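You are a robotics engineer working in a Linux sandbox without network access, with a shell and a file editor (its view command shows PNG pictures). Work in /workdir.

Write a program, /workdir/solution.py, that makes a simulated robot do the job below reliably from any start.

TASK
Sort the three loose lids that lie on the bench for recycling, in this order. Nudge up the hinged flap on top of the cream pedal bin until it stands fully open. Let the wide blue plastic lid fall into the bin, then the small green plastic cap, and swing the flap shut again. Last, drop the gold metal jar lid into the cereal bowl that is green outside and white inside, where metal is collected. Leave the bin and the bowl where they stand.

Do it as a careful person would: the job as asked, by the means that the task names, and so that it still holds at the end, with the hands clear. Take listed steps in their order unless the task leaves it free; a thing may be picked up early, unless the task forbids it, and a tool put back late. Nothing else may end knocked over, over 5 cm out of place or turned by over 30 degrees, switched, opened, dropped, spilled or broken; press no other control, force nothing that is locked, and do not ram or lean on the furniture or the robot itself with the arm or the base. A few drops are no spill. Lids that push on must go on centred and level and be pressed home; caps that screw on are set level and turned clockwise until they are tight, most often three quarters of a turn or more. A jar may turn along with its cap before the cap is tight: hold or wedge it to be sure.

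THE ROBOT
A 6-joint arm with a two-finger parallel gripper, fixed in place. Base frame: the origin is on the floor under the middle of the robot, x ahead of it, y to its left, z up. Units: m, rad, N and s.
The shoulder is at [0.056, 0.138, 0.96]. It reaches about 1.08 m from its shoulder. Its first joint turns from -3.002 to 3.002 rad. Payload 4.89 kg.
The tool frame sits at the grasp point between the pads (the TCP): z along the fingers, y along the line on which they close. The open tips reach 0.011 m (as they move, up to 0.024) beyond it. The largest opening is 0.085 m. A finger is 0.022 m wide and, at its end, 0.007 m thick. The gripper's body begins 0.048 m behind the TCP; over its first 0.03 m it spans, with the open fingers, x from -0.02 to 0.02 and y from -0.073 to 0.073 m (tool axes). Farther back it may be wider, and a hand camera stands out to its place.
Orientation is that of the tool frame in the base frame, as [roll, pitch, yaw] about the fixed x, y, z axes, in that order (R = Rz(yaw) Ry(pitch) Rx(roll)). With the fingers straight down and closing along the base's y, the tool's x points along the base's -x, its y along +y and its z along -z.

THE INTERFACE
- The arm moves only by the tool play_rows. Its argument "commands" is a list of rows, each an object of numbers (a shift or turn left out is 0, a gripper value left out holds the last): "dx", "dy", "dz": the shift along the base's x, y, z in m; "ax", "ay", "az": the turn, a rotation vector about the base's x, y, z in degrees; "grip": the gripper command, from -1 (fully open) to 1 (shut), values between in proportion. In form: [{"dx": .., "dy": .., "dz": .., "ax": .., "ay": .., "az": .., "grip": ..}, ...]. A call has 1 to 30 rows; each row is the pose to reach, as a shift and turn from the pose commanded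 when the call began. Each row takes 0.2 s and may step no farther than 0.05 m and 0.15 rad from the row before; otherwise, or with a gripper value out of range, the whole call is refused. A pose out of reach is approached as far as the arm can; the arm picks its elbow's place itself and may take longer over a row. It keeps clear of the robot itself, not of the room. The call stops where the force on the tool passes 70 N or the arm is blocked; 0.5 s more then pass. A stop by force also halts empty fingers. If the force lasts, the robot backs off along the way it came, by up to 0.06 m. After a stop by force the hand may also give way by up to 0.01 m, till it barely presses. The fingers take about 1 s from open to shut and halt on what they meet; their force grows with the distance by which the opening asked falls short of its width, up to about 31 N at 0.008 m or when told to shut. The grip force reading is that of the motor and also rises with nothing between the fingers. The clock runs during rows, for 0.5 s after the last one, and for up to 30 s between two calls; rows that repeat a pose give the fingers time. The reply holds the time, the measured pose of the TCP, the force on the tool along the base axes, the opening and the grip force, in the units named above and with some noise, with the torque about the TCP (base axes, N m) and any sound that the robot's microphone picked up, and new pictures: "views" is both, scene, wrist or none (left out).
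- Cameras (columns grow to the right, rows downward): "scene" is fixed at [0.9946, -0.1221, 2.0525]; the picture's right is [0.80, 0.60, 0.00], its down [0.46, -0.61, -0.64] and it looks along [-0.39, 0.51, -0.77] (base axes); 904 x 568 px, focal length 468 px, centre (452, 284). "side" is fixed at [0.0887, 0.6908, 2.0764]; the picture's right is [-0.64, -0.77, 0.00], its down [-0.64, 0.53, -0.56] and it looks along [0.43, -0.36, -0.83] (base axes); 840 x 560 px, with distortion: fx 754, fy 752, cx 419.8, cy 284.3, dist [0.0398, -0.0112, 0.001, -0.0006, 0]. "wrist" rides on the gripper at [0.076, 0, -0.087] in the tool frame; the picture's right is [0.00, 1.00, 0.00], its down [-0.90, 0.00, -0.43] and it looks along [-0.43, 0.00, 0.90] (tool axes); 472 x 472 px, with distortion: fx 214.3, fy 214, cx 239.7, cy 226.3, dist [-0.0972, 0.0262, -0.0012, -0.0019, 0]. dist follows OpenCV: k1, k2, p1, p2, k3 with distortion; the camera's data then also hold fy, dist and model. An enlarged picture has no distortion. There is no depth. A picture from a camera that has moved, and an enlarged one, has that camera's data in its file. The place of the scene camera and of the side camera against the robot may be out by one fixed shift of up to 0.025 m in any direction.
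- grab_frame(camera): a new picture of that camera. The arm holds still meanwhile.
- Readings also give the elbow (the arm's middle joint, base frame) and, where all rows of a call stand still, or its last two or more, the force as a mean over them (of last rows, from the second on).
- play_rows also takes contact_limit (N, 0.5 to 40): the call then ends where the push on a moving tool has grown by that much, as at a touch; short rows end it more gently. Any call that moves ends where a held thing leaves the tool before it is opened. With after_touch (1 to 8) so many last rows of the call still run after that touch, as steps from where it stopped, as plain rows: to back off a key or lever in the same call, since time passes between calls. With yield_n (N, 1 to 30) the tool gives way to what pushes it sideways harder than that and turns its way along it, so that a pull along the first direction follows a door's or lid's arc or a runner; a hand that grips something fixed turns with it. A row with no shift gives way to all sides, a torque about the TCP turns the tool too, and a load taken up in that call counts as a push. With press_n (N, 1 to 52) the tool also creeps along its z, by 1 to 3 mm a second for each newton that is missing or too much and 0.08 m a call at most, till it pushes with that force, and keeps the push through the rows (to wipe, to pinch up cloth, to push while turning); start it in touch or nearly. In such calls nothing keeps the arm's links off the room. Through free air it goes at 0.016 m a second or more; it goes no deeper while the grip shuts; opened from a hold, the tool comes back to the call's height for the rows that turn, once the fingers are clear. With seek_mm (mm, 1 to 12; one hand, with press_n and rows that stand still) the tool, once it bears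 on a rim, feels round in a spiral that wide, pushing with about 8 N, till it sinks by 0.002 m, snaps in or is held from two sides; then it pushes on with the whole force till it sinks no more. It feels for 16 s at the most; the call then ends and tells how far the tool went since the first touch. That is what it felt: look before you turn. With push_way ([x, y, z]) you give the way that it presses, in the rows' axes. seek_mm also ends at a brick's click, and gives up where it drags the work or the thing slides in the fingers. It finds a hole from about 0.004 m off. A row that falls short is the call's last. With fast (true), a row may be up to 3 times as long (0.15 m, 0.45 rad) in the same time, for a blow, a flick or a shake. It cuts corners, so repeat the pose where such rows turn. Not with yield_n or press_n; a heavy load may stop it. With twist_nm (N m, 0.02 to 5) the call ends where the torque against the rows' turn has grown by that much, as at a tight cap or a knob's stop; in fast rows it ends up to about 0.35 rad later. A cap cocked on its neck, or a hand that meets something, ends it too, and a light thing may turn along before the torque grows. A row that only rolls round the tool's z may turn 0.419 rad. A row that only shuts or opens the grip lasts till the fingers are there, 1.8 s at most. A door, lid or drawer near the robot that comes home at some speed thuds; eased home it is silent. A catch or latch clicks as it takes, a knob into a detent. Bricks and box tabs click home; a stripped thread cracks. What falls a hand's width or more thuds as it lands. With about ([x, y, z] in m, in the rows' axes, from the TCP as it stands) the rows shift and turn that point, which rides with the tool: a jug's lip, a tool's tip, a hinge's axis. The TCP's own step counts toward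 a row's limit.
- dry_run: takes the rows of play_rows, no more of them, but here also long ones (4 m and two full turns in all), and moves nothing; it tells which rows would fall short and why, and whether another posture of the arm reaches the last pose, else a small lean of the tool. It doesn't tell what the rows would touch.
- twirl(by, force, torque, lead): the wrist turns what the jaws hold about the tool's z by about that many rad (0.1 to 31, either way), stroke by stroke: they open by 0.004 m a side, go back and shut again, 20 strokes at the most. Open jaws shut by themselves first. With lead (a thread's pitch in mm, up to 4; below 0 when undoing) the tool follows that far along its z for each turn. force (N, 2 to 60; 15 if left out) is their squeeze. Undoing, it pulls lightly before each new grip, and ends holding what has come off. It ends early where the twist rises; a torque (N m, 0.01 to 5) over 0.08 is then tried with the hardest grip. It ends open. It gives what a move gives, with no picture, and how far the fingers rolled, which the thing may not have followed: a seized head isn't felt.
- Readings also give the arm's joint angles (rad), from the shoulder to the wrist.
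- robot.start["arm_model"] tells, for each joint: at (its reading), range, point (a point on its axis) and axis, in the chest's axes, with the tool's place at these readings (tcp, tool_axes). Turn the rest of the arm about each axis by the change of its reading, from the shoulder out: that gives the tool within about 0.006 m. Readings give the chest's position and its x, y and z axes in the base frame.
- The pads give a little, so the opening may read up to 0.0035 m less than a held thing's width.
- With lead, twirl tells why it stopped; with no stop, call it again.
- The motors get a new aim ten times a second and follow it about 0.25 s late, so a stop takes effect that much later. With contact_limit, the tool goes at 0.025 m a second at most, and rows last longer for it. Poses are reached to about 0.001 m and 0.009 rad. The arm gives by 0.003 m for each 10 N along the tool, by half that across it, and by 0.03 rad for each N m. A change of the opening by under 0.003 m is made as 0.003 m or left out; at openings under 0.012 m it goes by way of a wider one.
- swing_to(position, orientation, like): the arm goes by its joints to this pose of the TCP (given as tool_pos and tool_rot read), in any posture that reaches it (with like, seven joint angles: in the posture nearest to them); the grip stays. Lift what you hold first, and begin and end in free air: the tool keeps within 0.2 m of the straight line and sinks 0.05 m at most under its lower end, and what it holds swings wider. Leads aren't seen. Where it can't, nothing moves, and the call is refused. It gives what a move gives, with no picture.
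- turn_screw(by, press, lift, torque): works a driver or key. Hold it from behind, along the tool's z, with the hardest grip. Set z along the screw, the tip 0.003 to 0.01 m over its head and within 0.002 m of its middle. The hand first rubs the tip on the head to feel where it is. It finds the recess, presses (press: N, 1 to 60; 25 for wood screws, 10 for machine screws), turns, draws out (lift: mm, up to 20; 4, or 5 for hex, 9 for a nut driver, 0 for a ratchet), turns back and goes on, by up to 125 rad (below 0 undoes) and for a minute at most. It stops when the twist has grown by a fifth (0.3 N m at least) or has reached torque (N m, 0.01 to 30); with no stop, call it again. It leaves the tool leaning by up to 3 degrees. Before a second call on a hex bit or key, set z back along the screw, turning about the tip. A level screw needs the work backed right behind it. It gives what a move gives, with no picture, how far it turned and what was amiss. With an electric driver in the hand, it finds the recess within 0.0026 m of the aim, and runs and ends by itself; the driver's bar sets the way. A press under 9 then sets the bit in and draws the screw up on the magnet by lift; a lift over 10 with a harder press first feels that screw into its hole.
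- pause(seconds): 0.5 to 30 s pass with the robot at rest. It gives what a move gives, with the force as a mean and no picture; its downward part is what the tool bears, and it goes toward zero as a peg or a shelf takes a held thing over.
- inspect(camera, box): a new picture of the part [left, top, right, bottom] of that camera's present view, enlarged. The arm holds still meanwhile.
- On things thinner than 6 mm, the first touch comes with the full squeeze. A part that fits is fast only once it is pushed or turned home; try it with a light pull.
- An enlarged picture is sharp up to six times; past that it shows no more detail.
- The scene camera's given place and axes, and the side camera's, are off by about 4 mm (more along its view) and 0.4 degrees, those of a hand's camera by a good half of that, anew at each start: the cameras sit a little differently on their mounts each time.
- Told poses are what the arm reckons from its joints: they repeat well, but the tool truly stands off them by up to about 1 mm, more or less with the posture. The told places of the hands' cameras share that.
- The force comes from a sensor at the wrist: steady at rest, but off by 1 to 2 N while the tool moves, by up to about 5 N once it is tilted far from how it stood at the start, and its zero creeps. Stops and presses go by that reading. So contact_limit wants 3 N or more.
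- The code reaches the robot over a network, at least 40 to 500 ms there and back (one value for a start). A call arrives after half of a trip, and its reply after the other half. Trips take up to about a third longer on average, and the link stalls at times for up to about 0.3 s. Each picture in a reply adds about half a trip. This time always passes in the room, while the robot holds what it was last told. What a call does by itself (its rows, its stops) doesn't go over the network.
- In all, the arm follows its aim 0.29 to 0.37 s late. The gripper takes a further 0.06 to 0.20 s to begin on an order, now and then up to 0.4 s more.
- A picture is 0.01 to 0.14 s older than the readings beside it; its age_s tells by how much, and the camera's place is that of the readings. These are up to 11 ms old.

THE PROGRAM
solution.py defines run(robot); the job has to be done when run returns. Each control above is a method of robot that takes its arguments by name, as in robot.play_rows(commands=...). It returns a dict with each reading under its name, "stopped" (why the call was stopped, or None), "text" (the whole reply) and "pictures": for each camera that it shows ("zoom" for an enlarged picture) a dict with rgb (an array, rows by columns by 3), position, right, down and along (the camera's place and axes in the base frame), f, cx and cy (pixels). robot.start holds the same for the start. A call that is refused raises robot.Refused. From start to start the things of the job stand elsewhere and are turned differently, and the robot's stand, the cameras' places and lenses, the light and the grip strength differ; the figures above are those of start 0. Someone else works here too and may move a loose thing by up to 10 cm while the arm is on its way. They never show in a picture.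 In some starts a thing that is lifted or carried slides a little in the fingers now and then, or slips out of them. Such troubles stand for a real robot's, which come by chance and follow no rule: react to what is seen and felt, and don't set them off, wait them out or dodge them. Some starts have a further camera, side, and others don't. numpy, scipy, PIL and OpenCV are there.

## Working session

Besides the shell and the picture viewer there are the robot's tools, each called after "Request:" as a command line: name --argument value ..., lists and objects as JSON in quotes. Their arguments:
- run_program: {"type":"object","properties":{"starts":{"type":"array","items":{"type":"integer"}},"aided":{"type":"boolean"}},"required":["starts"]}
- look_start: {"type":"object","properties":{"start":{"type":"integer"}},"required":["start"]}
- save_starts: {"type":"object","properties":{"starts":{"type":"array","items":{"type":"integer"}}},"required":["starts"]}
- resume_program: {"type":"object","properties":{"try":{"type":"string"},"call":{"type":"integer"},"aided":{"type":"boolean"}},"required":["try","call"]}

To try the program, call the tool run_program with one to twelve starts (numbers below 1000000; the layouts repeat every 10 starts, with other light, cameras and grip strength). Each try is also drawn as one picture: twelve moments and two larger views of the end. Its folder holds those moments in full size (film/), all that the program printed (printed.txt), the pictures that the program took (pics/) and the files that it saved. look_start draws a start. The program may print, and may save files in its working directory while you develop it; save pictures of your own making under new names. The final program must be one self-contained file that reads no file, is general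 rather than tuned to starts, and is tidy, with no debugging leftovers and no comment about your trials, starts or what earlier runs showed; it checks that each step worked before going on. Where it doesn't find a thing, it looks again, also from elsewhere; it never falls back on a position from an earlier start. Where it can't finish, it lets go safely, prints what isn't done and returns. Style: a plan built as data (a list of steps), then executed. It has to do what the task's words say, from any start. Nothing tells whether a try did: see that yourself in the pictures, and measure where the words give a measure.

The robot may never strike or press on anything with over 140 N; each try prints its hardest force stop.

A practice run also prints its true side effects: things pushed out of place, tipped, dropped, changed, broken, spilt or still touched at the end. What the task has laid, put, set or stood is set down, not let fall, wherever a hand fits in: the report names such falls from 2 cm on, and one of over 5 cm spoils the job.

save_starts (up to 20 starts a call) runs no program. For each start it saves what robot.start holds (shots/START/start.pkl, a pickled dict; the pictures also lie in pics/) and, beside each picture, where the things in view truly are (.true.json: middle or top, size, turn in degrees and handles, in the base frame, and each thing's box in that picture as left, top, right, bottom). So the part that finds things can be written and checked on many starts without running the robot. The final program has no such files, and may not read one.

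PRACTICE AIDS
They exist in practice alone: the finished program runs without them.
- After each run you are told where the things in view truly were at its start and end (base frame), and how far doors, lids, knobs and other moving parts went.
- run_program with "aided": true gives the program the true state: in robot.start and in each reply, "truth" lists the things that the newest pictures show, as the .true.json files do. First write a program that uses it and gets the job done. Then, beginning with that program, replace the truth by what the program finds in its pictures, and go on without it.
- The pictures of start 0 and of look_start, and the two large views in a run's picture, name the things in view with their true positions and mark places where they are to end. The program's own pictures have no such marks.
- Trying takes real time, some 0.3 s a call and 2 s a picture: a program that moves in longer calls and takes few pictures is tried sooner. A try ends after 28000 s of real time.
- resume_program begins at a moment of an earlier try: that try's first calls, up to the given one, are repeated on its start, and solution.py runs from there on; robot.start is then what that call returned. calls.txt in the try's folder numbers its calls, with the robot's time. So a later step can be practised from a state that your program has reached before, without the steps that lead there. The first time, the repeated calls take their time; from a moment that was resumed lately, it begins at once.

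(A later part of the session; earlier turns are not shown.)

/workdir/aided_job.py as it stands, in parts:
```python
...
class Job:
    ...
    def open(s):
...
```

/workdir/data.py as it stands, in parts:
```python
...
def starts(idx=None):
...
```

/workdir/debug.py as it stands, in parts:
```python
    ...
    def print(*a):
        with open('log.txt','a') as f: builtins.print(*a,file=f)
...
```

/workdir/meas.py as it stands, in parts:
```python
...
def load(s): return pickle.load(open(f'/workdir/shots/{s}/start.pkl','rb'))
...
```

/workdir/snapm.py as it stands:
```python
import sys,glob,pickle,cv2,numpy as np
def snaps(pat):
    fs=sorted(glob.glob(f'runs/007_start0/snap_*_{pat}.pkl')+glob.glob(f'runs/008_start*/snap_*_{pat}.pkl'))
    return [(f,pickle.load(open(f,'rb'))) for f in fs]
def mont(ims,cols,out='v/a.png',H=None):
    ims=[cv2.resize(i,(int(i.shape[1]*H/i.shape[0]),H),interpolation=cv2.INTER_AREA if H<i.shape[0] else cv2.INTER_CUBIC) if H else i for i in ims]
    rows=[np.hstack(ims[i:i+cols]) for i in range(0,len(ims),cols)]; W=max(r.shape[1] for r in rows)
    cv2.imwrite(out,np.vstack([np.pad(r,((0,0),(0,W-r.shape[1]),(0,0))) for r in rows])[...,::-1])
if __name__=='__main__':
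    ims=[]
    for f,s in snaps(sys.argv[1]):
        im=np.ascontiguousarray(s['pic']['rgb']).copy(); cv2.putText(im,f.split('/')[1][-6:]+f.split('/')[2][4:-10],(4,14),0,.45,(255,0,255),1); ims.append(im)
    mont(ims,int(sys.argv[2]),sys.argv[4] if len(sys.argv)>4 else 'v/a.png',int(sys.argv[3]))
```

```bash
cd /workdir && cat > verify.py <<'E'
import glob,json,sys,cv2,numpy as np,data
from snapm import mont
BIN={}
for name,p,tr,_,st in data.starts(range(10)): BIN[int(name.split('_')[0][1:])]=np.array(tr['bin']['centre'])
ims=[]
for d in sorted(glob.glob('runs/%s_start*'%sys.argv[1])):
    n=int(d.split('start')[1]); got=[]
    for f in sorted(glob.glob(d+'/pics/*_wrist.json')):
        c=json.load(open(f)); e=np.array(c['position'])
        if np.hypot(*(e-BIN[n%10])[:2])<.12 and 1.33<e[2]<1.48 and c['along'][2]<-.8 and int(f.split('/')[-1][:3])>15: got.append(f)
    print(n,len(got),end='; ')
    for f in got[-2:]:
        im=cv2.imread(f[:-5]+'.png')[...,::-1]; im=(255*(im/255.)**.55).astype(np.uint8)[60:400,66:406].copy()
        cv2.putText(im,'%d'%n,(4,26),0,.9,(255,0,255),2); ims.append(im)
mont(ims,8,H=190)
E
python3 verify.py '05[01]'
```

```text
750 3; 751 2; 752 3; 753 3; 754 3; 755 3; 756 3; 757 3; 758 3; 759 3; 860 3; 861 3; 862 3; 863 3; 864 3; 865 3; 866 3; 867 3; 868 3; 869 3; 
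```

View /workdir/v/a.png

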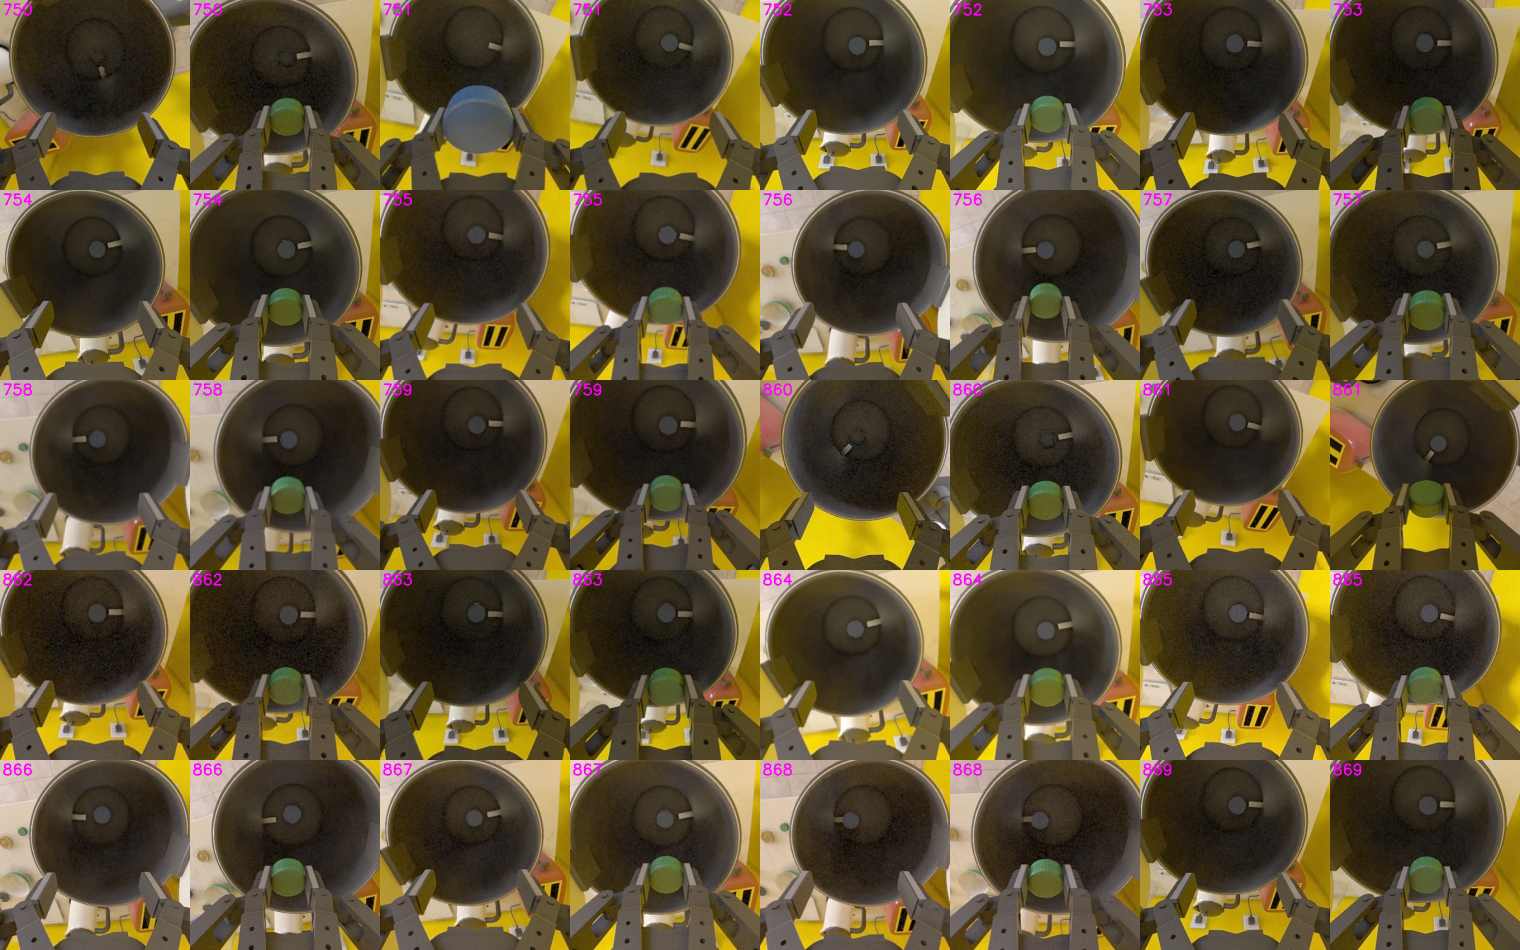

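```bash
cd /workdir && python3 - <<'E'
import glob,json,cv2,numpy as np
from snapm import mont
ims=[]
for d,b in (('050_start750',(.481,.481)),('051_start860',(.481,.481)),('050_start751',(.622,-.269))):
    got=[]
    for f in sorted(glob.glob(f'runs/{d}/pics/*_wrist.json')):
        c=json.load(open(f)); e=np.array(c['position'])
        if np.hypot(*(e[:2]-b))<.17 and 1.3<e[2]<1.5 and c['along'][2]<-.6 and int(f.split('/')[-1][:3])>15: got.append(f)
    print(d,[g[-14:-11] for g in got])
    f=got[-1]; im=cv2.imread(f[:-5]+'.png')[...,::-1]
    if '751' not in d: im=np.clip(cv2.GaussianBlur(im[90:240,165:315].astype(np.float32),(0,0),1)*8,0,255).astype(np.uint8)
    else: im=(255*(im/255.)**.55).astype(np.uint8)
    ims.append(im)
mont(ims,3,H=420)
E
```

```text
050_start750 ['113', '118', '139']
051_start860 ['137', '142', '162']
050_start751 ['082', '087', '136']
```

View /workdir/v/a.png

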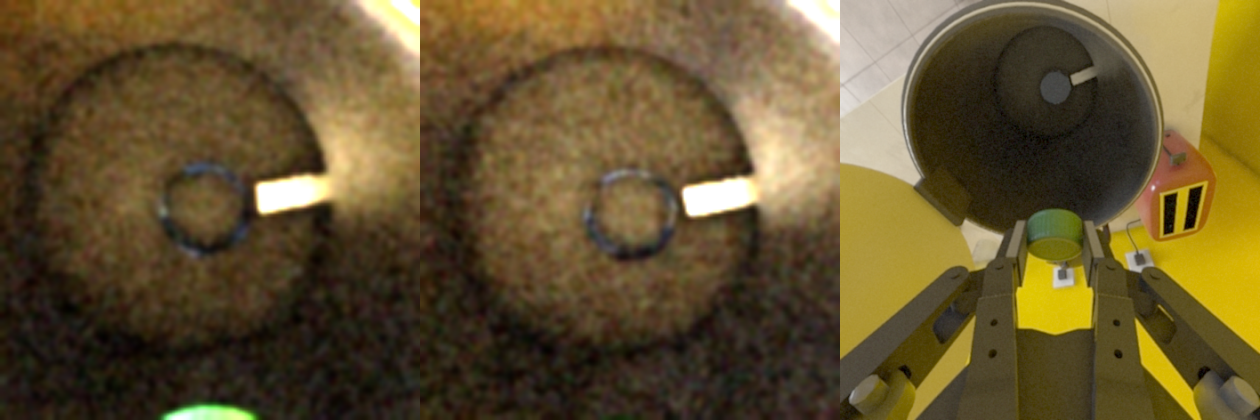

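```bash
cd /workdir && md5sum solution.py solution_v7.py && grep -nE "open\(|pickle|truth|LOG|dev only|start [0-9]|trial|TODO" solution.py; grep -n "#" solution.py | cut -c1-150; python3 - <<'E'
import ast,re
s=open('/workdir/solution.py').read(); t=ast.parse(s)
names=[n.name for n in ast.walk(t) if isinstance(n,(ast.FunctionDef,ast.ClassDef))]+sorted(set(re.findall(r'\b[A-Z][A-Z_]{3,}\b',s)))
print('used once only:',[n for n in names if len(re.findall(r'\b%s\b'%n,s))<2])
E
```

```text
41cec0f90921cec9e7bedaa5177818ad  solution.py
41cec0f90921cec9e7bedaa5177818ad  solution_v7.py
23:# Shapes of the things, in m and degrees; heights count from the bench top.
30:BOWL_WALL = ((0.073, 0.066), (0.069, 0.052), (0.063, 0.038), (0.054, 0.025), (0.042, 0.013))  # (radius, height)
45:# ---------------------------------------------------------------- geometry
105:    # Joint ranges that stay off the robot's own body and away from singular postures.
108:    # Turned to the left, the elbow cannot lean far back, for the robot's mast: (first joints, least second joints).
188:# ---------------------------------------------------------------- the room and ways through it
218:        self.bench = BENCH_HEIGHTS[0]  # until the bin is found
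348:# ---------------------------------------------------------------- moving the robot
355:        self.load = 0.0  # the radius of what is held
438:# ---------------------------------------------------------------- pictures
577:# ---------------------------------------------------------------- seeing the bin
660:# ---------------------------------------------------------------- seeing the bowl and the lids
740:# ---------------------------------------------------------------- the fingers at the flap's tab
752:    BACK = 0.065  # drawn back this far, the fingers are clear of the flap
791:# ---------------------------------------------------------------- the fingers at a lid
799:    BACK = 0.06  # the length of that last stretch
892:# ---------------------------------------------------------------- looking for things
897:    CLEAR_SIGHT = unit([-0.2, 0.0, 1.0])  # in tool axes: well inside the hand camera's view, and past the fingers
903:        self.look_alikes = defaultdict(list)  # places of what resembled a lid while the lid lay elsewhere
1035:# ---------------------------------------------------------------- the job
1045:        self.grasp = None  # the latest
1048:        self.gripped = None  # the lid that was last in the fingers
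1063:    # The flap
1124:    # The lids
1217:        if bowl.score < 0.27 or flat_distance(bowl.place, room.bowl) > 0.015:  # moved, or hidden by the lid
used once only: ['run', 'BORDER_REPLICATE', 'CHAIN_APPROX_SIMPLE', 'INTER_AREA', 'INTER_LINEAR', 'MORPH_CLOSE', 'RETR_EXTERNAL']
```

Request:
run_program --starts '[90310,90311,90312,90313,90314,90315,90316,90317,90318,90319]'

```text
start 90310: the program ran to its end; ended at 251 s after 133 calls; force stops 0; side effects: none; picture: runs/052_start90310/film.png
truly, at the start (base frame, m): pedal bin lid middle [0.48, 0.482, 1.263], turned to -0.0 degrees (shut 0.0, open 94.0); lid middle [0.834, 0.127, 0.913], turned -45.0 degrees; pedal bin middle [0.481, 0.481, 1.072], turned -135.0 degrees; lid middle [0.665, 0.24, 0.909], turned -45.0 degrees; lid middle [0.764, 0.198, 0.907], turned -45.0 degrees; cereal bowl middle [0.938, 0.351, 0.934], turned 68.0 degrees
truly, at the end (base frame, m): pedal bin lid middle [0.48, 0.482, 1.263], turned to -0.0 degrees (shut 0.0, open 94.0); pedal bin middle [0.481, 0.481, 1.072], turned -135.0 degrees; lid middle [0.94, 0.351, 0.915], turned -35.0 degrees; cereal bowl middle [0.938, 0.351, 0.934], turned 68.0 degrees; kitchen scale tare button middle [1.032, 0.473, 0.919], slid to -0.0 (shut 0.0, open 0.002); mug middle [1.054, 0.163, 0.947], turned 155.0 degrees; sink stopper middle [1.124, 0.304, 0.917], turned -45.0 degrees; kettle lid middle [0.823, 0.704, 1.115], turned to -0.0 degrees (shut 0.0, open 82.0); kitchen scale middle [1.054, 0.573, 0.909], turned -45.0 degrees; measuring jug middle [1.209, 0.46, 0.972], turned -45.0 degrees; kettle middle [0.804, 0.724, 1.014], turned 135.0 degrees
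truly, parts that move: pedal bin lid turns from 0 (shut) to 94 (open) degrees: -0 at the start, -0 to 94 on the way, -0 at the end; kitchen scale tare button slides from 0 (shut) to 2 (open) mm: -0 at the start, -0 to -0 on the way, -0 at the end; kettle lid turns from 0 (shut) to 82 (open) degrees: -0 at the start, -0 to -0 on the way, -0 at the end; pedal turns from 0 (shut) to 6 (open) degrees: -0 at the start, -0 to -0 on the way, -0 at the end; toaster browning dial turns from 0 (shut) to 250 (open) degrees: 100 at the start, 100 to 100 on the way, 100 at the end; toaster cancel button slides from 0 (shut) to 2 (open) mm: -0 at the start, -0 to -0 on the way, -0 at the end; toaster lever slides from 0 (shut) to 76 (open) mm: -0 at the start, -0 to -0 on the way, -0 at the end; cutlery drawer slides from 0 (shut) to 380 (open) mm: 0.1 at the start, 0.1 to 0.1 on the way, 0.1 at the end
All steps are done.

start 90311: the program ran to its end; ended at 247 s after 132 calls; force stops 0; side effects: none; picture: runs/052_start90311/film.png
truly, at the start (base frame, m): pedal bin lid middle [0.623, -0.268, 1.263], turned to -0.0 degrees (shut 0.0, open 94.0); lid middle [0.269, -0.622, 0.913], turned -135.0 degrees; pedal bin middle [0.622, -0.269, 1.072], turned 135.0 degrees; lid middle [0.382, -0.453, 0.909], turned -135.0 degrees; lid middle [0.339, -0.552, 0.907], turned -135.0 degrees; cereal bowl middle [0.61, -0.578, 0.934], turned 126.0 degrees; pedal middle [0.728, -0.163, 0.939], turned to -0.0 degrees (shut 0.0, open 6.0)
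truly, at the end (base frame, m): pedal bin lid middle [0.623, -0.268, 1.263], turned to -0.0 degrees (shut 0.0, open 94.0); pedal bin middle [0.622, -0.269, 1.072], turned 135.0 degrees; lid middle [0.611, -0.58, 0.915], turned -115.0 degrees; cereal bowl middle [0.61, -0.578, 0.934], turned 126.0 degrees; kettle lid middle [0.845, -0.611, 1.115], turned to -0.0 degrees (shut 0.0, open 82.0); kitchen scale tare button middle [0.614, -0.82, 0.919], slid to -0.0 (shut 0.0, open 0.002); mug middle [0.721, -0.41, 0.947], turned -165.0 degrees; kettle middle [0.865, -0.591, 1.014], turned 45.0 degrees; kitchen scale middle [0.714, -0.841, 0.909], turned -135.0 degrees; kettle base middle [0.843, -0.614, 0.911], turned 45.0 degrees; sink stopper middle [0.445, -0.912, 0.917], turned -135.0 degrees; mug middle [0.304, -0.841, 0.947], turned 65.0 degrees; measuring jug middle [0.601, -0.997, 0.972], turned -135.0 degrees; kettle base plug middle [0.925, -0.826, 1.06], turned -135.0 degrees
truly, parts that move: pedal bin lid turns from 0 (shut) to 94 (open) degrees: -0 at the start, -0 to 94 on the way, -0 at the end; pedal turns from 0 (shut) to 6 (open) degrees: -0 at the start, -0 to -0 on the way, -0 at the end; kettle lid turns from 0 (shut) to 82 (open) degrees: -0 at the start, -0 to -0 on the way, -0 at the end; kitchen scale tare button slides from 0 (shut) to 2 (open) mm: -0 at the start, -0 to -0 on the way, -0 at the end; kettle switch turns from 0 (shut) to 14 (open) degrees: 0 at the start, 0 to 0 on the way, 0 at the end; towel drawer slides from 0 (shut) to 380 (open) mm: 0 at the start, 0 to 0 on the way, 0 at the end; toaster browning dial turns from 0 (shut) to 250 (open) degrees: 100 at the start, 100 to 100 on the way, 100 at the end; toaster cancel button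 slides from 0 (shut) to 2 (open) mm: -0 at the start, -0 to -0 on the way, -0 at the end
All steps are done.

start 90312: the program ran to its end; ended at 257 s after 129 calls; force stops 0; side effects: none; picture: runs/052_start90312/film.png
truly, at the start (base frame, m): pedal bin lid middle [0.515, 0.517, 1.263], turned to -0.0 degrees (shut 0.0, open 94.0); lid middle [0.87, 0.163, 0.913], turned -45.0 degrees; pedal bin middle [0.516, 0.516, 1.072], turned -135.0 degrees; lid middle [0.7, 0.276, 0.909], turned -45.0 degrees; lid middle [0.799, 0.233, 0.907], turned -45.0 degrees; cereal bowl middle [0.873, 0.416, 0.934], turned 59.0 degrees
truly, at the end (base frame, m): pedal bin lid middle [0.515, 0.517, 1.263], turned to -0.0 degrees (shut 0.0, open 94.0); pedal bin middle [0.516, 0.516, 1.072], turned -135.0 degrees; lid middle [0.876, 0.417, 0.915], turned -27.0 degrees; cereal bowl middle [0.873, 0.416, 0.934], turned 59.0 degrees; mug middle [1.089, 0.198, 0.947], turned 155.0 degrees; kitchen scale tare button middle [1.067, 0.508, 0.919], slid to -0.0 (shut 0.0, open 0.002); sink stopper middle [1.16, 0.339, 0.917], turned -45.0 degrees; mug middle [0.658, 0.615, 0.947], turned -75.0 degrees; kettle lid middle [0.858, 0.739, 1.115], turned to -0.0 degrees (shut 0.0, open 82.0)
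truly, parts that move: pedal bin lid turns from 0 (shut) to 94 (open) degrees: -0 at the start, -0 to 94 on the way, -0 at the end; kettle lid turns from 0 (shut) to 82 (open) degrees: -0 at the start, -0 to -0 on the way, -0 at the end; kitchen scale tare button slides from 0 (shut) to 2 (open) mm: -0 at the start, -0 to -0 on the way, -0 at the end; pedal turns from 0 (shut) to 6 (open) degrees: -0 at the start, -0 to -0 on the way, -0 at the end; toaster browning dial turns from 0 (shut) to 250 (open) degrees: 100 at the start, 100 to 100 on the way, 100 at the end; toaster cancel button slides from 0 (shut) to 2 (open) mm: -0 at the start, -0 to -0 on the way, -0 at the end; toaster lever slides from 0 (shut) to 76 (open) mm: -0 at the start, -0 to -0 on the way, -0 at the end; cutlery drawer slides from 0 (shut) to 380 (open) mm: 0.1 at the start, 0.1 to 0.1 on the way, 0.1 at the end
All steps are done.

start 90313: the program ran to its end; ended at 302 s after 131 calls; force stops 0; side effects: none; picture: runs/052_start90313/film.png
truly, at the start (base frame, m): pedal bin lid middle [0.674, 0.132, 1.263], turned to -0.0 degrees (shut 0.0, open 94.0); lid middle [0.73, -0.35, 0.913], turned -90.0 degrees; pedal bin middle [0.674, 0.131, 1.072], turned 176.0 degrees; lid middle [0.69, -0.15, 0.909], turned -90.0 degrees; lid middle [0.73, -0.25, 0.907], turned -90.0 degrees; cereal bowl middle [0.927, -0.249, 0.934], turned 66.0 degrees; pedal middle [0.684, 0.281, 0.939], turned to -0.0 degrees (shut 0.0, open 6.0)
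truly, at the end (base frame, m): pedal bin lid middle [0.674, 0.132, 1.263], turned to -0.0 degrees (shut 0.0, open 94.0); pedal bin middle [0.674, 0.131, 1.072], turned 176.0 degrees; lid middle [0.929, -0.25, 0.915], turned -78.0 degrees; cereal bowl middle [0.927, -0.249, 0.934], turned 66.0 degrees; mug middle [0.91, -0.48, 0.947], turned 110.0 degrees; sink stopper middle [1.06, -0.43, 0.917], turned -90.0 degrees; kitchen scale tare button middle [1.114, -0.245, 0.919], slid to -0.0 (shut 0.0, open 0.002); measuring jug middle [1.23, -0.38, 0.972], turned -90.0 degrees; kitchen scale middle [1.2, -0.19, 0.909], turned -90.0 degrees
truly, parts that move: pedal bin lid turns from 0 (shut) to 94 (open) degrees: -0 at the start, -0 to 94 on the way, -0 at the end; pedal turns from 0 (shut) to 6 (open) degrees: -0 at the start, -0 to -0 on the way, -0 at the end; kitchen scale tare button slides from 0 (shut) to 2 (open) mm: -0 at the start, -0 to -0 on the way, -0 at the end; kettle lid turns from 0 (shut) to 82 (open) degrees: -0 at the start, -0 to -0 on the way, -0 at the end; toaster browning dial turns from 0 (shut) to 250 (open) degrees: 100 at the start, 100 to 100 on the way, 100 at the end; cutlery drawer slides from 0 (shut) to 380 (open) mm: 0.1 at the start, 0.1 to 0.1 on the way, 0.1 at the end; towel drawer slides from 0 (shut) to 380 (open) mm: 0 at the start, 0 to 0 on the way, 0 at the end
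All steps are done.

start 90314: the program ran to its end; ended at 317 s after 155 calls; force stops 0; side effects: none; picture: runs/052_start90314/film.png
truly, at the start (base frame, m): pedal bin lid middle [0.515, 0.446, 1.263], turned to -0.0 degrees (shut 0.0, open 94.0); lid middle [0.87, 0.092, 0.913], turned -45.0 degrees; pedal bin middle [0.516, 0.445, 1.072], turned -135.0 degrees; lid middle [0.7, 0.205, 0.909], turned -45.0 degrees; lid middle [0.799, 0.163, 0.907], turned -45.0 degrees; cereal bowl middle [0.81, 0.347, 0.934], turned -143.0 degrees
truly, at the end (base frame, m): pedal bin lid middle [0.515, 0.446, 1.263], turned to -0.0 degrees (shut 0.0, open 94.0); pedal bin middle [0.516, 0.445, 1.072], turned -135.0 degrees; lid middle [0.813, 0.346, 0.915], turned -28.0 degrees; cereal bowl middle [0.81, 0.347, 0.934], turned -143.0 degrees; kitchen scale tare button middle [1.067, 0.438, 0.919], slid to -0.0 (shut 0.0, open 0.002); mug middle [1.089, 0.127, 0.947], turned 155.0 degrees; kettle lid middle [0.858, 0.668, 1.115], turned to -0.0 degrees (shut 0.0, open 82.0); mug middle [0.658, 0.544, 0.947], turned -75.0 degrees; sink stopper middle [1.16, 0.269, 0.917], turned -45.0 degrees; kitchen scale middle [1.089, 0.537, 0.909], turned -45.0 degrees; kettle middle [0.839, 0.688, 1.014], turned 135.0 degrees
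truly, parts that move: pedal bin lid turns from 0 (shut) to 94 (open) degrees: -0 at the start, -0 to 94 on the way, -0 at the end; kitchen scale tare button slides from 0 (shut) to 2 (open) mm: -0 at the start, -0 to -0 on the way, -0 at the end; kettle lid turns from 0 (shut) to 82 (open) degrees: -0 at the start, -0 to -0 on the way, -0 at the end; pedal turns from 0 (shut) to 6 (open) degrees: -0 at the start, -0 to -0 on the way, -0 at the end; toaster browning dial turns from 0 (shut) to 250 (open) degrees: 100 at the start, 100 to 100 on the way, 100 at the end; toaster cancel button slides from 0 (shut) to 2 (open) mm: -0 at the start, -0 to -0 on the way, -0 at the end; toaster lever slides from 0 (shut) to 76 (open) mm: -0 at the start, -0 to -0 on the way, -0 at the end; cutlery drawer slides from 0 (shut) to 380 (open) mm: 0.1 at the start, 0.1 to 0.1 on the way, 0.1 at the end
Trying to let the blue lid fall into the bin: the blue lid did not come up with the hand.
All steps are done.

start 90315: the program ran to its end; ended at 251 s after 128 calls; force stops 0; side effects: none; picture: runs/052_start90315/film.png
truly, at the start (base frame, m): pedal bin lid middle [0.404, 0.533, 1.263], turned to -0.0 degrees (shut 0.0, open 94.0); lid middle [0.87, 0.163, 0.913], turned -45.0 degrees; pedal bin middle [0.405, 0.532, 1.072], turned -138.0 degrees; lid middle [0.7, 0.276, 0.909], turned -45.0 degrees; lid middle [0.799, 0.233, 0.907], turned -45.0 degrees; cereal bowl middle [0.81, 0.447, 0.934], turned 88.0 degrees
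truly, at the end (base frame, m): pedal bin lid middle [0.404, 0.533, 1.263], turned to -0.0 degrees (shut 0.0, open 94.0); pedal bin middle [0.405, 0.532, 1.072], turned -138.0 degrees; lid middle [0.813, 0.447, 0.915], turned -29.0 degrees; cereal bowl middle [0.81, 0.447, 0.934], turned 88.0 degrees; mug middle [0.658, 0.615, 0.947], turned -75.0 degrees; kettle lid middle [0.858, 0.739, 1.115], turned to -0.0 degrees (shut 0.0, open 82.0); kitchen scale tare button middle [1.067, 0.508, 0.919], slid to -0.0 (shut 0.0, open 0.002); mug middle [1.089, 0.198, 0.947], turned 155.0 degrees
truly, parts that move: pedal bin lid turns from 0 (shut) to 94 (open) degrees: -0 at the start, -0 to 94 on the way, -0 at the end; kettle lid turns from 0 (shut) to 82 (open) degrees: -0 at the start, -0 to -0 on the way, -0 at the end; kitchen scale tare button slides from 0 (shut) to 2 (open) mm: -0 at the start, -0 to -0 on the way, -0 at the end; towel drawer slides from 0 (shut) to 380 (open) mm: 0 at the start, 0 to 0 on the way, 0 at the end; pedal turns from 0 (shut) to 6 (open) degrees: -0 at the start, -0 to -0 on the way, -0 at the end; toaster browning dial turns from 0 (shut) to 250 (open) degrees: 100 at the start, 100 to 100 on the way, 100 at the end; toaster cancel button slides from 0 (shut) to 2 (open) mm: -0 at the start, -0 to -0 on the way, -0 at the end; kettle switch turns from 0 (shut) to 14 (open) degrees: 0 at the start, 0 to 0 on the way, 0 at the end
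All steps are done.

start 90316: the program ran to its end; ended at 236 s after 128 calls; force stops 0; side effects: none; picture: runs/052_start90316/film.png
truly, at the start (base frame, m): pedal bin lid middle [0.672, 0.05, 1.263], turned to -0.0 degrees (shut 0.0, open 94.0); lid middle [0.73, -0.5, 0.913], turned -90.0 degrees; pedal bin middle [0.672, 0.051, 1.072], turned -10.0 degrees; lid middle [0.69, -0.3, 0.909], turned -90.0 degrees; lid middle [0.73, -0.4, 0.907], turned -90.0 degrees; cereal bowl middle [0.938, -0.405, 0.934], turned -43.0 degrees; pedal middle [0.646, -0.097, 0.939], turned to -0.0 degrees (shut 0.0, open 6.0)
truly, at the end (base frame, m): pedal bin lid middle [0.672, 0.05, 1.263], turned to -0.0 degrees (shut 0.0, open 94.0); pedal bin middle [0.672, 0.051, 1.072], turned -10.0 degrees; lid middle [0.94, -0.405, 0.915], turned -79.0 degrees; cereal bowl middle [0.938, -0.405, 0.934], turned -43.0 degrees; mug middle [0.91, -0.63, 0.947], turned 110.0 degrees; kitchen scale tare button middle [1.114, -0.395, 0.919], slid to -0.0 (shut 0.0, open 0.002); sink stopper middle [1.06, -0.58, 0.917], turned -90.0 degrees; measuring jug middle [1.23, -0.53, 0.972], turned -90.0 degrees; kitchen scale middle [1.2, -0.34, 0.909], turned -90.0 degrees; kettle lid middle [1.129, -0.085, 1.115], turned to -0.0 degrees (shut 0.0, open 82.0)
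truly, parts that move: pedal bin lid turns from 0 (shut) to 94 (open) degrees: -0 at the start, -0 to 94 on the way, -0 at the end; pedal turns from 0 (shut) to 6 (open) degrees: -0 at the start, -0 to -0 on the way, -0 at the end; kitchen scale tare button slides from 0 (shut) to 2 (open) mm: -0 at the start, -0 to -0 on the way, -0 at the end; kettle lid turns from 0 (shut) to 82 (open) degrees: -0 at the start, -0 to -0 on the way, -0 at the end
All steps are done.

start 90317: the program ran to its end; ended at 296 s after 173 calls; force stops 0; side effects: none; picture: runs/052_start90317/film.png
truly, at the start (base frame, m): pedal bin lid middle [0.48, 0.482, 1.263], turned to -0.0 degrees (shut 0.0, open 94.0); lid middle [0.834, 0.127, 0.913], turned -45.0 degrees; pedal bin middle [0.481, 0.481, 1.072], turned -135.0 degrees; lid middle [0.665, 0.24, 0.909], turned -45.0 degrees; lid middle [0.764, 0.198, 0.907], turned -45.0 degrees; cereal bowl middle [0.905, 0.362, 0.934], turned -122.0 degrees
truly, at the end (base frame, m): pedal bin lid middle [0.585, 0.376, 1.374], turned to 94.0 degrees (shut 0.0, open 94.0); lid middle [1.122, 0.219, 0.913], turned 39.0 degrees; pedal bin middle [0.481, 0.481, 1.072], turned -135.0 degrees; lid middle [0.665, 0.24, 0.909], turned -45.0 degrees; lid middle [0.752, 0.204, 0.907], turned -49.0 degrees; cereal bowl middle [0.905, 0.362, 0.934], turned -122.0 degrees; mug middle [1.054, 0.163, 0.947], turned 155.0 degrees; sink stopper middle [1.124, 0.304, 0.917], turned -45.0 degrees; breakfast plate middle [1.245, 0.028, 0.912], turned -45.0 degrees; dish brush middle [1.301, 0.226, 0.92], turned -41.0 degrees; kitchen scale tare button middle [1.032, 0.473, 0.919], slid to -0.0 (shut 0.0, open 0.002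); cutlery drawer middle [0.984, 0.057, 0.746], slid to 0.0001 (shut 0.0, open 0.38); measuring jug middle [1.209, 0.46, 0.972], turned -45.0 degrees; lid middle [1.386, 0.339, 1.067], turned -45.0 degrees
truly, parts that move: pedal bin lid turns from 0 (shut) to 94 (open) degrees: -0 at the start, -0 to 94 on the way, 94 at the end; kitchen scale tare button slides from 0 (shut) to 2 (open) mm: -0 at the start, -0 to -0 on the way, -0 at the end; kettle lid turns from 0 (shut) to 82 (open) degrees: -0 at the start, -0 to -0 on the way, -0 at the end; pedal turns from 0 (shut) to 6 (open) degrees: -0 at the start, -0 to -0 on the way, -0 at the end; toaster browning dial turns from 0 (shut) to 250 (open) degrees: 100 at the start, 100 to 100 on the way, 100 at the end; toaster cancel button slides from 0 (shut) to 2 (open) mm: -0 at the start, -0 to -0 on the way, -0 at the end; toaster lever slides from 0 (shut) to 76 (open) mm: -0 at the start, -0 to -0 on the way, -0 at the end; cutlery drawer slides from 0 (shut) to 380 (open) mm: 0.1 at the start, 0.1 to 0.1 on the way, 0.1 at the end
Trying to let the blue lid fall into the bin: it slipped out of the fingers.
Trying to let the blue lid fall into the bin: the blue lid lies where the hand cannot take it.
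Trying to let the blue lid fall into the bin: the blue lid lies where the hand cannot take it.
Trying to let the blue lid fall into the bin: the blue lid lies where the hand cannot take it.
Trying to let the blue lid fall into the bin: the blue lid lies where the hand cannot take it.
Trying to let the blue lid fall into the bin: the blue lid lies where the hand cannot take it.
Trying to let the blue lid fall into the bin: the blue lid lies where the hand cannot take it.
Trying to let the blue lid fall into the bin: the blue lid lies where the hand cannot take it.
Not done: let the blue lid fall into the bin; let the green cap fall into the bin; shut the flap; drop the gold lid into the bowl.

start 90318: the program ran to its end; ended at 239 s after 126 calls; force stops 0; side effects: none; picture: runs/052_start90318/film.png
truly, at the start (base frame, m): pedal bin lid middle [0.438, 0.499, 1.263], turned to -0.0 degrees (shut 0.0, open 94.0); lid middle [0.87, 0.163, 0.913], turned -45.0 degrees; pedal bin middle [0.438, 0.5, 1.072], turned 47.0 degrees; lid middle [0.7, 0.276, 0.909], turned -45.0 degrees; lid middle [0.799, 0.233, 0.907], turned -45.0 degrees; cereal bowl middle [0.908, 0.447, 0.934], turned 86.0 degrees; pedal middle [0.547, 0.398, 0.939], turned to -0.0 degrees (shut 0.0, open 6.0)
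truly, at the end (base frame, m): pedal bin lid middle [0.438, 0.499, 1.263], turned to -0.0 degrees (shut 0.0, open 94.0); pedal bin middle [0.438, 0.5, 1.072], turned 47.0 degrees; lid middle [0.91, 0.448, 0.915], turned -27.0 degrees; cereal bowl middle [0.908, 0.447, 0.934], turned 86.0 degrees; kettle lid middle [0.858, 0.739, 1.115], turned to -0.0 degrees (shut 0.0, open 82.0); kitchen scale tare button middle [1.067, 0.508, 0.919], slid to -0.0 (shut 0.0, open 0.002); kettle middle [0.839, 0.759, 1.014], turned 135.0 degrees; mug middle [0.658, 0.615, 0.947], turned -75.0 degrees; kitchen scale middle [1.089, 0.608, 0.909], turned -45.0 degrees; kettle base middle [0.861, 0.737, 0.911], turned 135.0 degrees; sink stopper middle [1.16, 0.339, 0.917], turned -45.0 degrees; mug middle [1.089, 0.198, 0.947], turned 155.0 degrees; pedal middle [0.547, 0.398, 0.939], turned to -0.0 degrees (shut 0.0, open 6.0); measuring jug middle [1.245, 0.495, 0.972], turned -45.0 degrees; kettle base plug middle [1.073, 0.819, 1.06], turned -45.0 degrees
truly, parts that move: pedal bin lid turns from 0 (shut) to 94 (open) degrees: -0 at the start, -0 to 94 on the way, -0 at the end; pedal turns from 0 (shut) to 6 (open) degrees: -0 at the start, -0 to -0 on the way, -0 at the end; kitchen scale tare button slides from 0 (shut) to 2 (open) mm: -0 at the start, -0 to -0 on the way, -0 at the end; kettle lid turns from 0 (shut) to 82 (open) degrees: -0 at the start, -0 to -0 on the way, -0 at the end; cutlery drawer slides from 0 (shut) to 380 (open) mm: 0.1 at the start, 0.1 to 0.1 on the way, 0.1 at the end; towel drawer slides from 0 (shut) to 380 (open) mm: 0 at the start, 0 to 0 on the way, 0 at the end; kettle switch turns from 0 (shut) to 14 (open) degrees: 0 at the start, 0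 to 0 on the way, 0 at the end
All steps are done.

start 90319: the program ran to its end; ended at 243 s after 126 calls; force stops 0; side effects: none; picture: runs/052_start90319/film.png
truly, at the start (base frame, m): pedal bin lid middle [0.445, 0.517, 1.263], turned to -0.0 degrees (shut 0.0, open 94.0); lid middle [0.799, 0.163, 0.913], turned -45.0 degrees; pedal bin middle [0.445, 0.516, 1.072], turned -135.0 degrees; lid middle [0.629, 0.276, 0.909], turned -45.0 degrees; lid middle [0.728, 0.233, 0.907], turned -45.0 degrees; cereal bowl middle [0.849, 0.438, 0.934], turned 42.0 degrees
truly, at the end (base frame, m): pedal bin lid middle [0.445, 0.517, 1.263], turned to -0.0 degrees (shut 0.0, open 94.0); pedal bin middle [0.445, 0.516, 1.072], turned -135.0 degrees; lid middle [0.852, 0.437, 0.915], turned -73.0 degrees; cereal bowl middle [0.849, 0.438, 0.934], turned 42.0 degrees; mug middle [1.018, 0.198, 0.947], turned 155.0 degrees; kitchen scale tare button middle [0.996, 0.508, 0.919], slid to -0.0 (shut 0.0, open 0.002); sink stopper middle [1.089, 0.339, 0.917], turned -45.0 degrees; kettle lid middle [0.788, 0.739, 1.115], turned to -0.0 degrees (shut 0.0, open 82.0); kitchen scale middle [1.018, 0.608, 0.909], turned -45.0 degrees; measuring jug middle [1.174, 0.495, 0.972], turned -45.0 degrees; mug middle [0.587, 0.615, 0.947], turned -75.0 degrees; kettle middle [0.768, 0.759, 1.014], turned 135.0 degrees
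truly, parts that move: pedal bin lid turns from 0 (shut) to 94 (open) degrees: -0 at the start, -0 to 94 on the way, -0 at the end; kettle lid turns from 0 (shut) to 82 (open) degrees: -0 at the start, -0 to -0 on the way, -0 at the end; kitchen scale tare button slides from 0 (shut) to 2 (open) mm: -0 at the start, -0 to -0 on the way, -0 at the end; pedal turns from 0 (shut) to 6 (open) degrees: -0 at the start, -0 to -0 on the way, -0 at the end; toaster browning dial turns from 0 (shut) to 250 (open) degrees: 100 at the start, 100 to 100 on the way, 100 at the end; toaster cancel button slides from 0 (shut) to 2 (open) mm: -0 at the start, -0 to -0 on the way, -0 at the end; toaster lever slides from 0 (shut) to 76 (open) mm: -0 at the start, -0 to -0 on the way, -0 at the end; cutlery drawer slides from 0 (shut) to 380 (open) mm: 0.1 at the start, 0.1 to 0.1 on the way, 0.1 at the end
All steps are done.
```

View /workdir/runs/052_start90317/film.png

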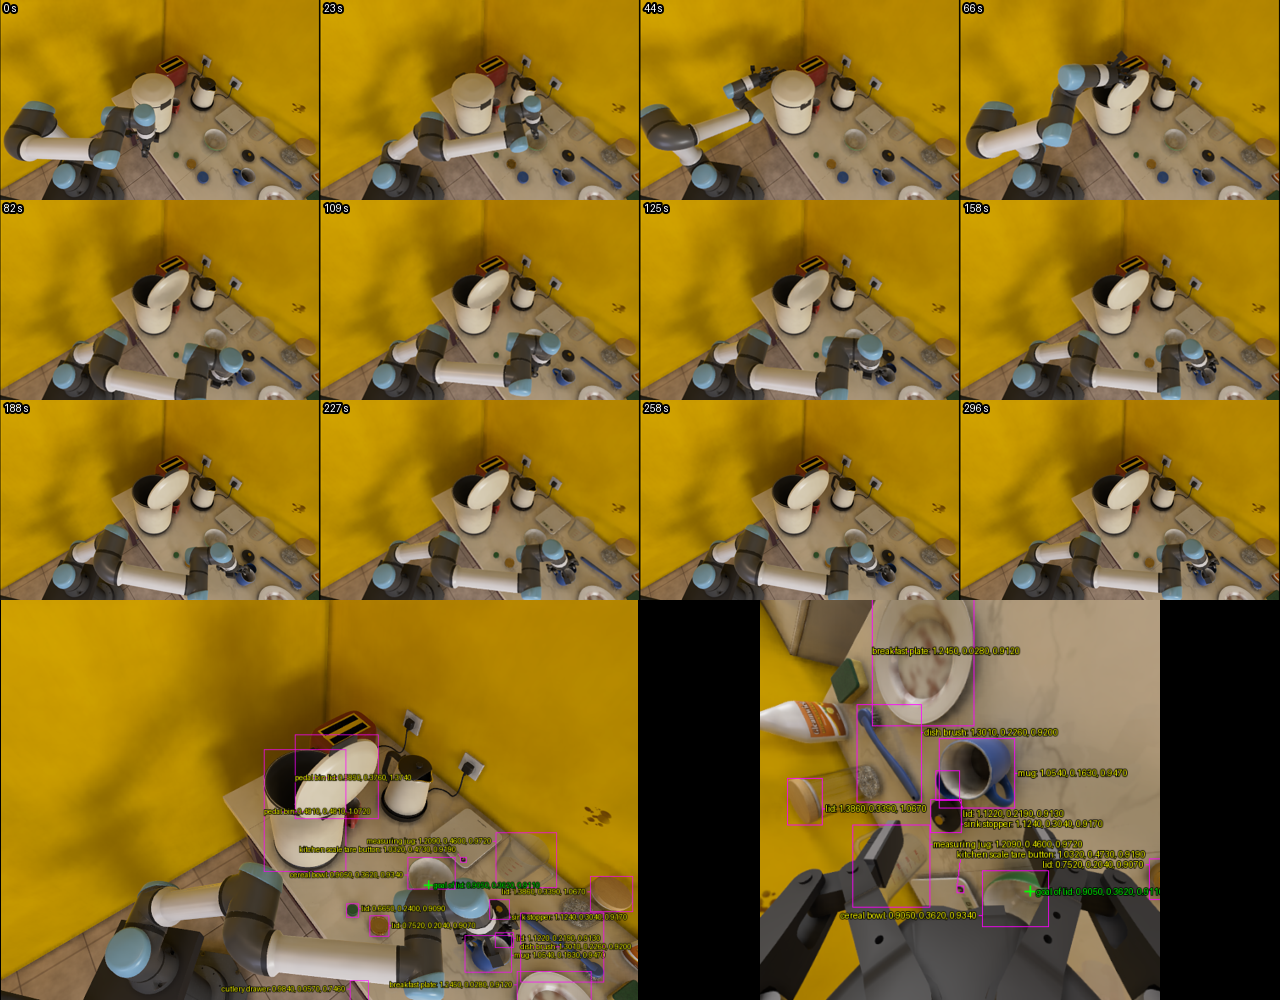

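```bash
cd /workdir && sed -n 50,80p runs/052_start90317/calls.txt | cut -c1-260; python3 verify.py 052
```

```text
50 82.1 s grab_frame
51 83.4 s play_rows
52 86.7 s play_rows
53 90.7 s play_rows
54 94.7 s play_rows
55 94.8 s grab_frame
56 95.8 s play_rows
57 99.3 s play_rows
58 102.5 s play_rows
59 103.7 s play_rows
60 105.2 s play_rows
61 109.0 s play_rows
62 111.0 s play_rows
63 113.5 s pause
64 115.1 s play_rows
65 118.1 s play_rows
66 118.2 s grab_frame
67 118.4 s grab_frame
68 118.5 s grab_frame
69 118.7 s grab_frame
70 121.0 s play_rows
71 121.1 s grab_frame
72 123.2 s play_rows
73 123.3 s grab_frame
74 124.6 s play_rows
75 124.7 s grab_frame
76 128.0 s play_rows
77 128.2 s grab_frame
78 131.4 s play_rows
79 131.5 s grab_frame
80 135.9 s play_rows
90310 3; 90311 3; 90312 3; 90313 3; 90314 3; 90315 3; 90316 3; 90317 0; 90318 3; 90319 3; 
```

View /workdir/v/a.png

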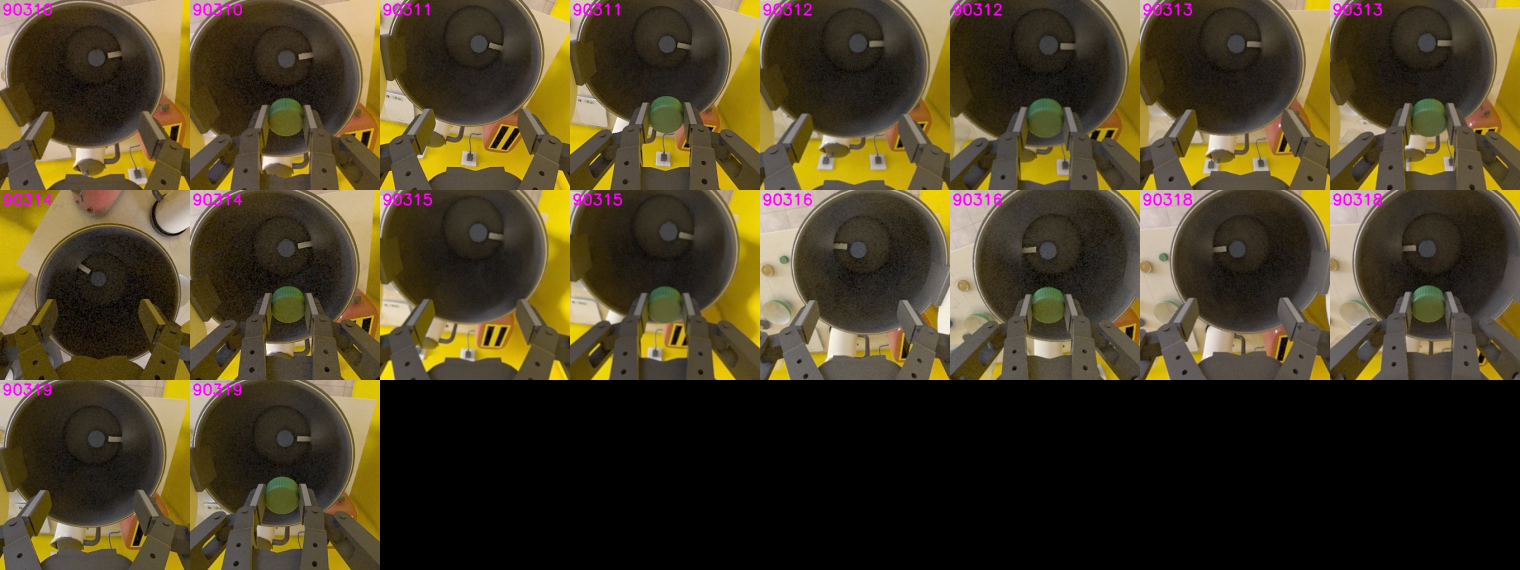

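```bash
cd /workdir && for r in 050_start751 051_start860 051_start861 052_start90314; do echo $r; awk '{k=$4; printf "%s", (k=="play_rows"?"r":k=="pause"?"P":k=="grab_frame"?"g":"?")} END{print ""}' runs/$r/calls.txt; done; echo 648; awk '{k=$4; printf "%s", (k=="play_rows"?"r":k=="pause"?"P":"g")} END{print ""}' runs/048_start648/calls.txt; md5sum solution.py solution_v7.py
```

```text
050_start751
rrgggrggggrgrgrrgrrrrrPrPrPrPrPrPrPrPrPrPrrgrgggrrgrrrrgrrrrrrrrgrPrgggrrgrrrrgrrrrrrrPrrgrgrgrgrrrrgrrrrrrrrgrPrgrrrgrrrrrrgrrrggggrgrrrrgrrrrrrrgrrrrrrgrg
051_start860
rrgggrggggrgrgrrgrrrrrPrPrPrPrPrPrPrPrPrPrrgrgggrgrrrrgrrrrrrrPrrgrgrrgrrgrrrgrrrrrrrPrrgrrgrrgrrrrgrrrrrrrrgrPrgggrrgrrrrgrrrrrrrrgrPrgrrrgrrrrrrgrrrggggrgrrrrgrrrrrrrgrrrrrrgrg
051_start861
rrgggrggggrgrgrrgrrrrrPrPrPrPrPrPrPrPrPrrgrgggrrgrrrrgrrrrrrrrgrPrgggrrgrrrrgrrrrrrrPrrgrgrrgrrrrrgrrrrrrrgrPrgrrrgrrrrrrgrrggggrgrrrrgrrrrrrrgrrrrrrgrg
052_start90314
rrgggrggggrgrgrrgrrrrrPrPrPrPrPrPrPrPrPrPrPrrgrgggrgrrrgrrrrrrrPrrgrrgrrgrrrrgrrrrrrrrgrPrgggrrgrrrgrrrrrrrrgrPrgrrrgrrrrrrgrrrggggrgrrrrgrrrrrrrgrrrrrrgrg
648
rrgggrggggrgrgrrgrrrrrPrPrPrPrPrPrPrPrPrrgrgggrrgrrrgrrrrrrrrgrPrgggrgrrrrgrrrrrrrPrrgrgrgrrgrrrrgrrrrrrrgrPrgrrrgrrrrrrgrrggggrgrrrrgrrrrrrrgrrrrrrgrg
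41cec0f90921cec9e7bedaa5177818ad  solution.py
41cec0f90921cec9e7bedaa5177818ad  solution_v7.py
```

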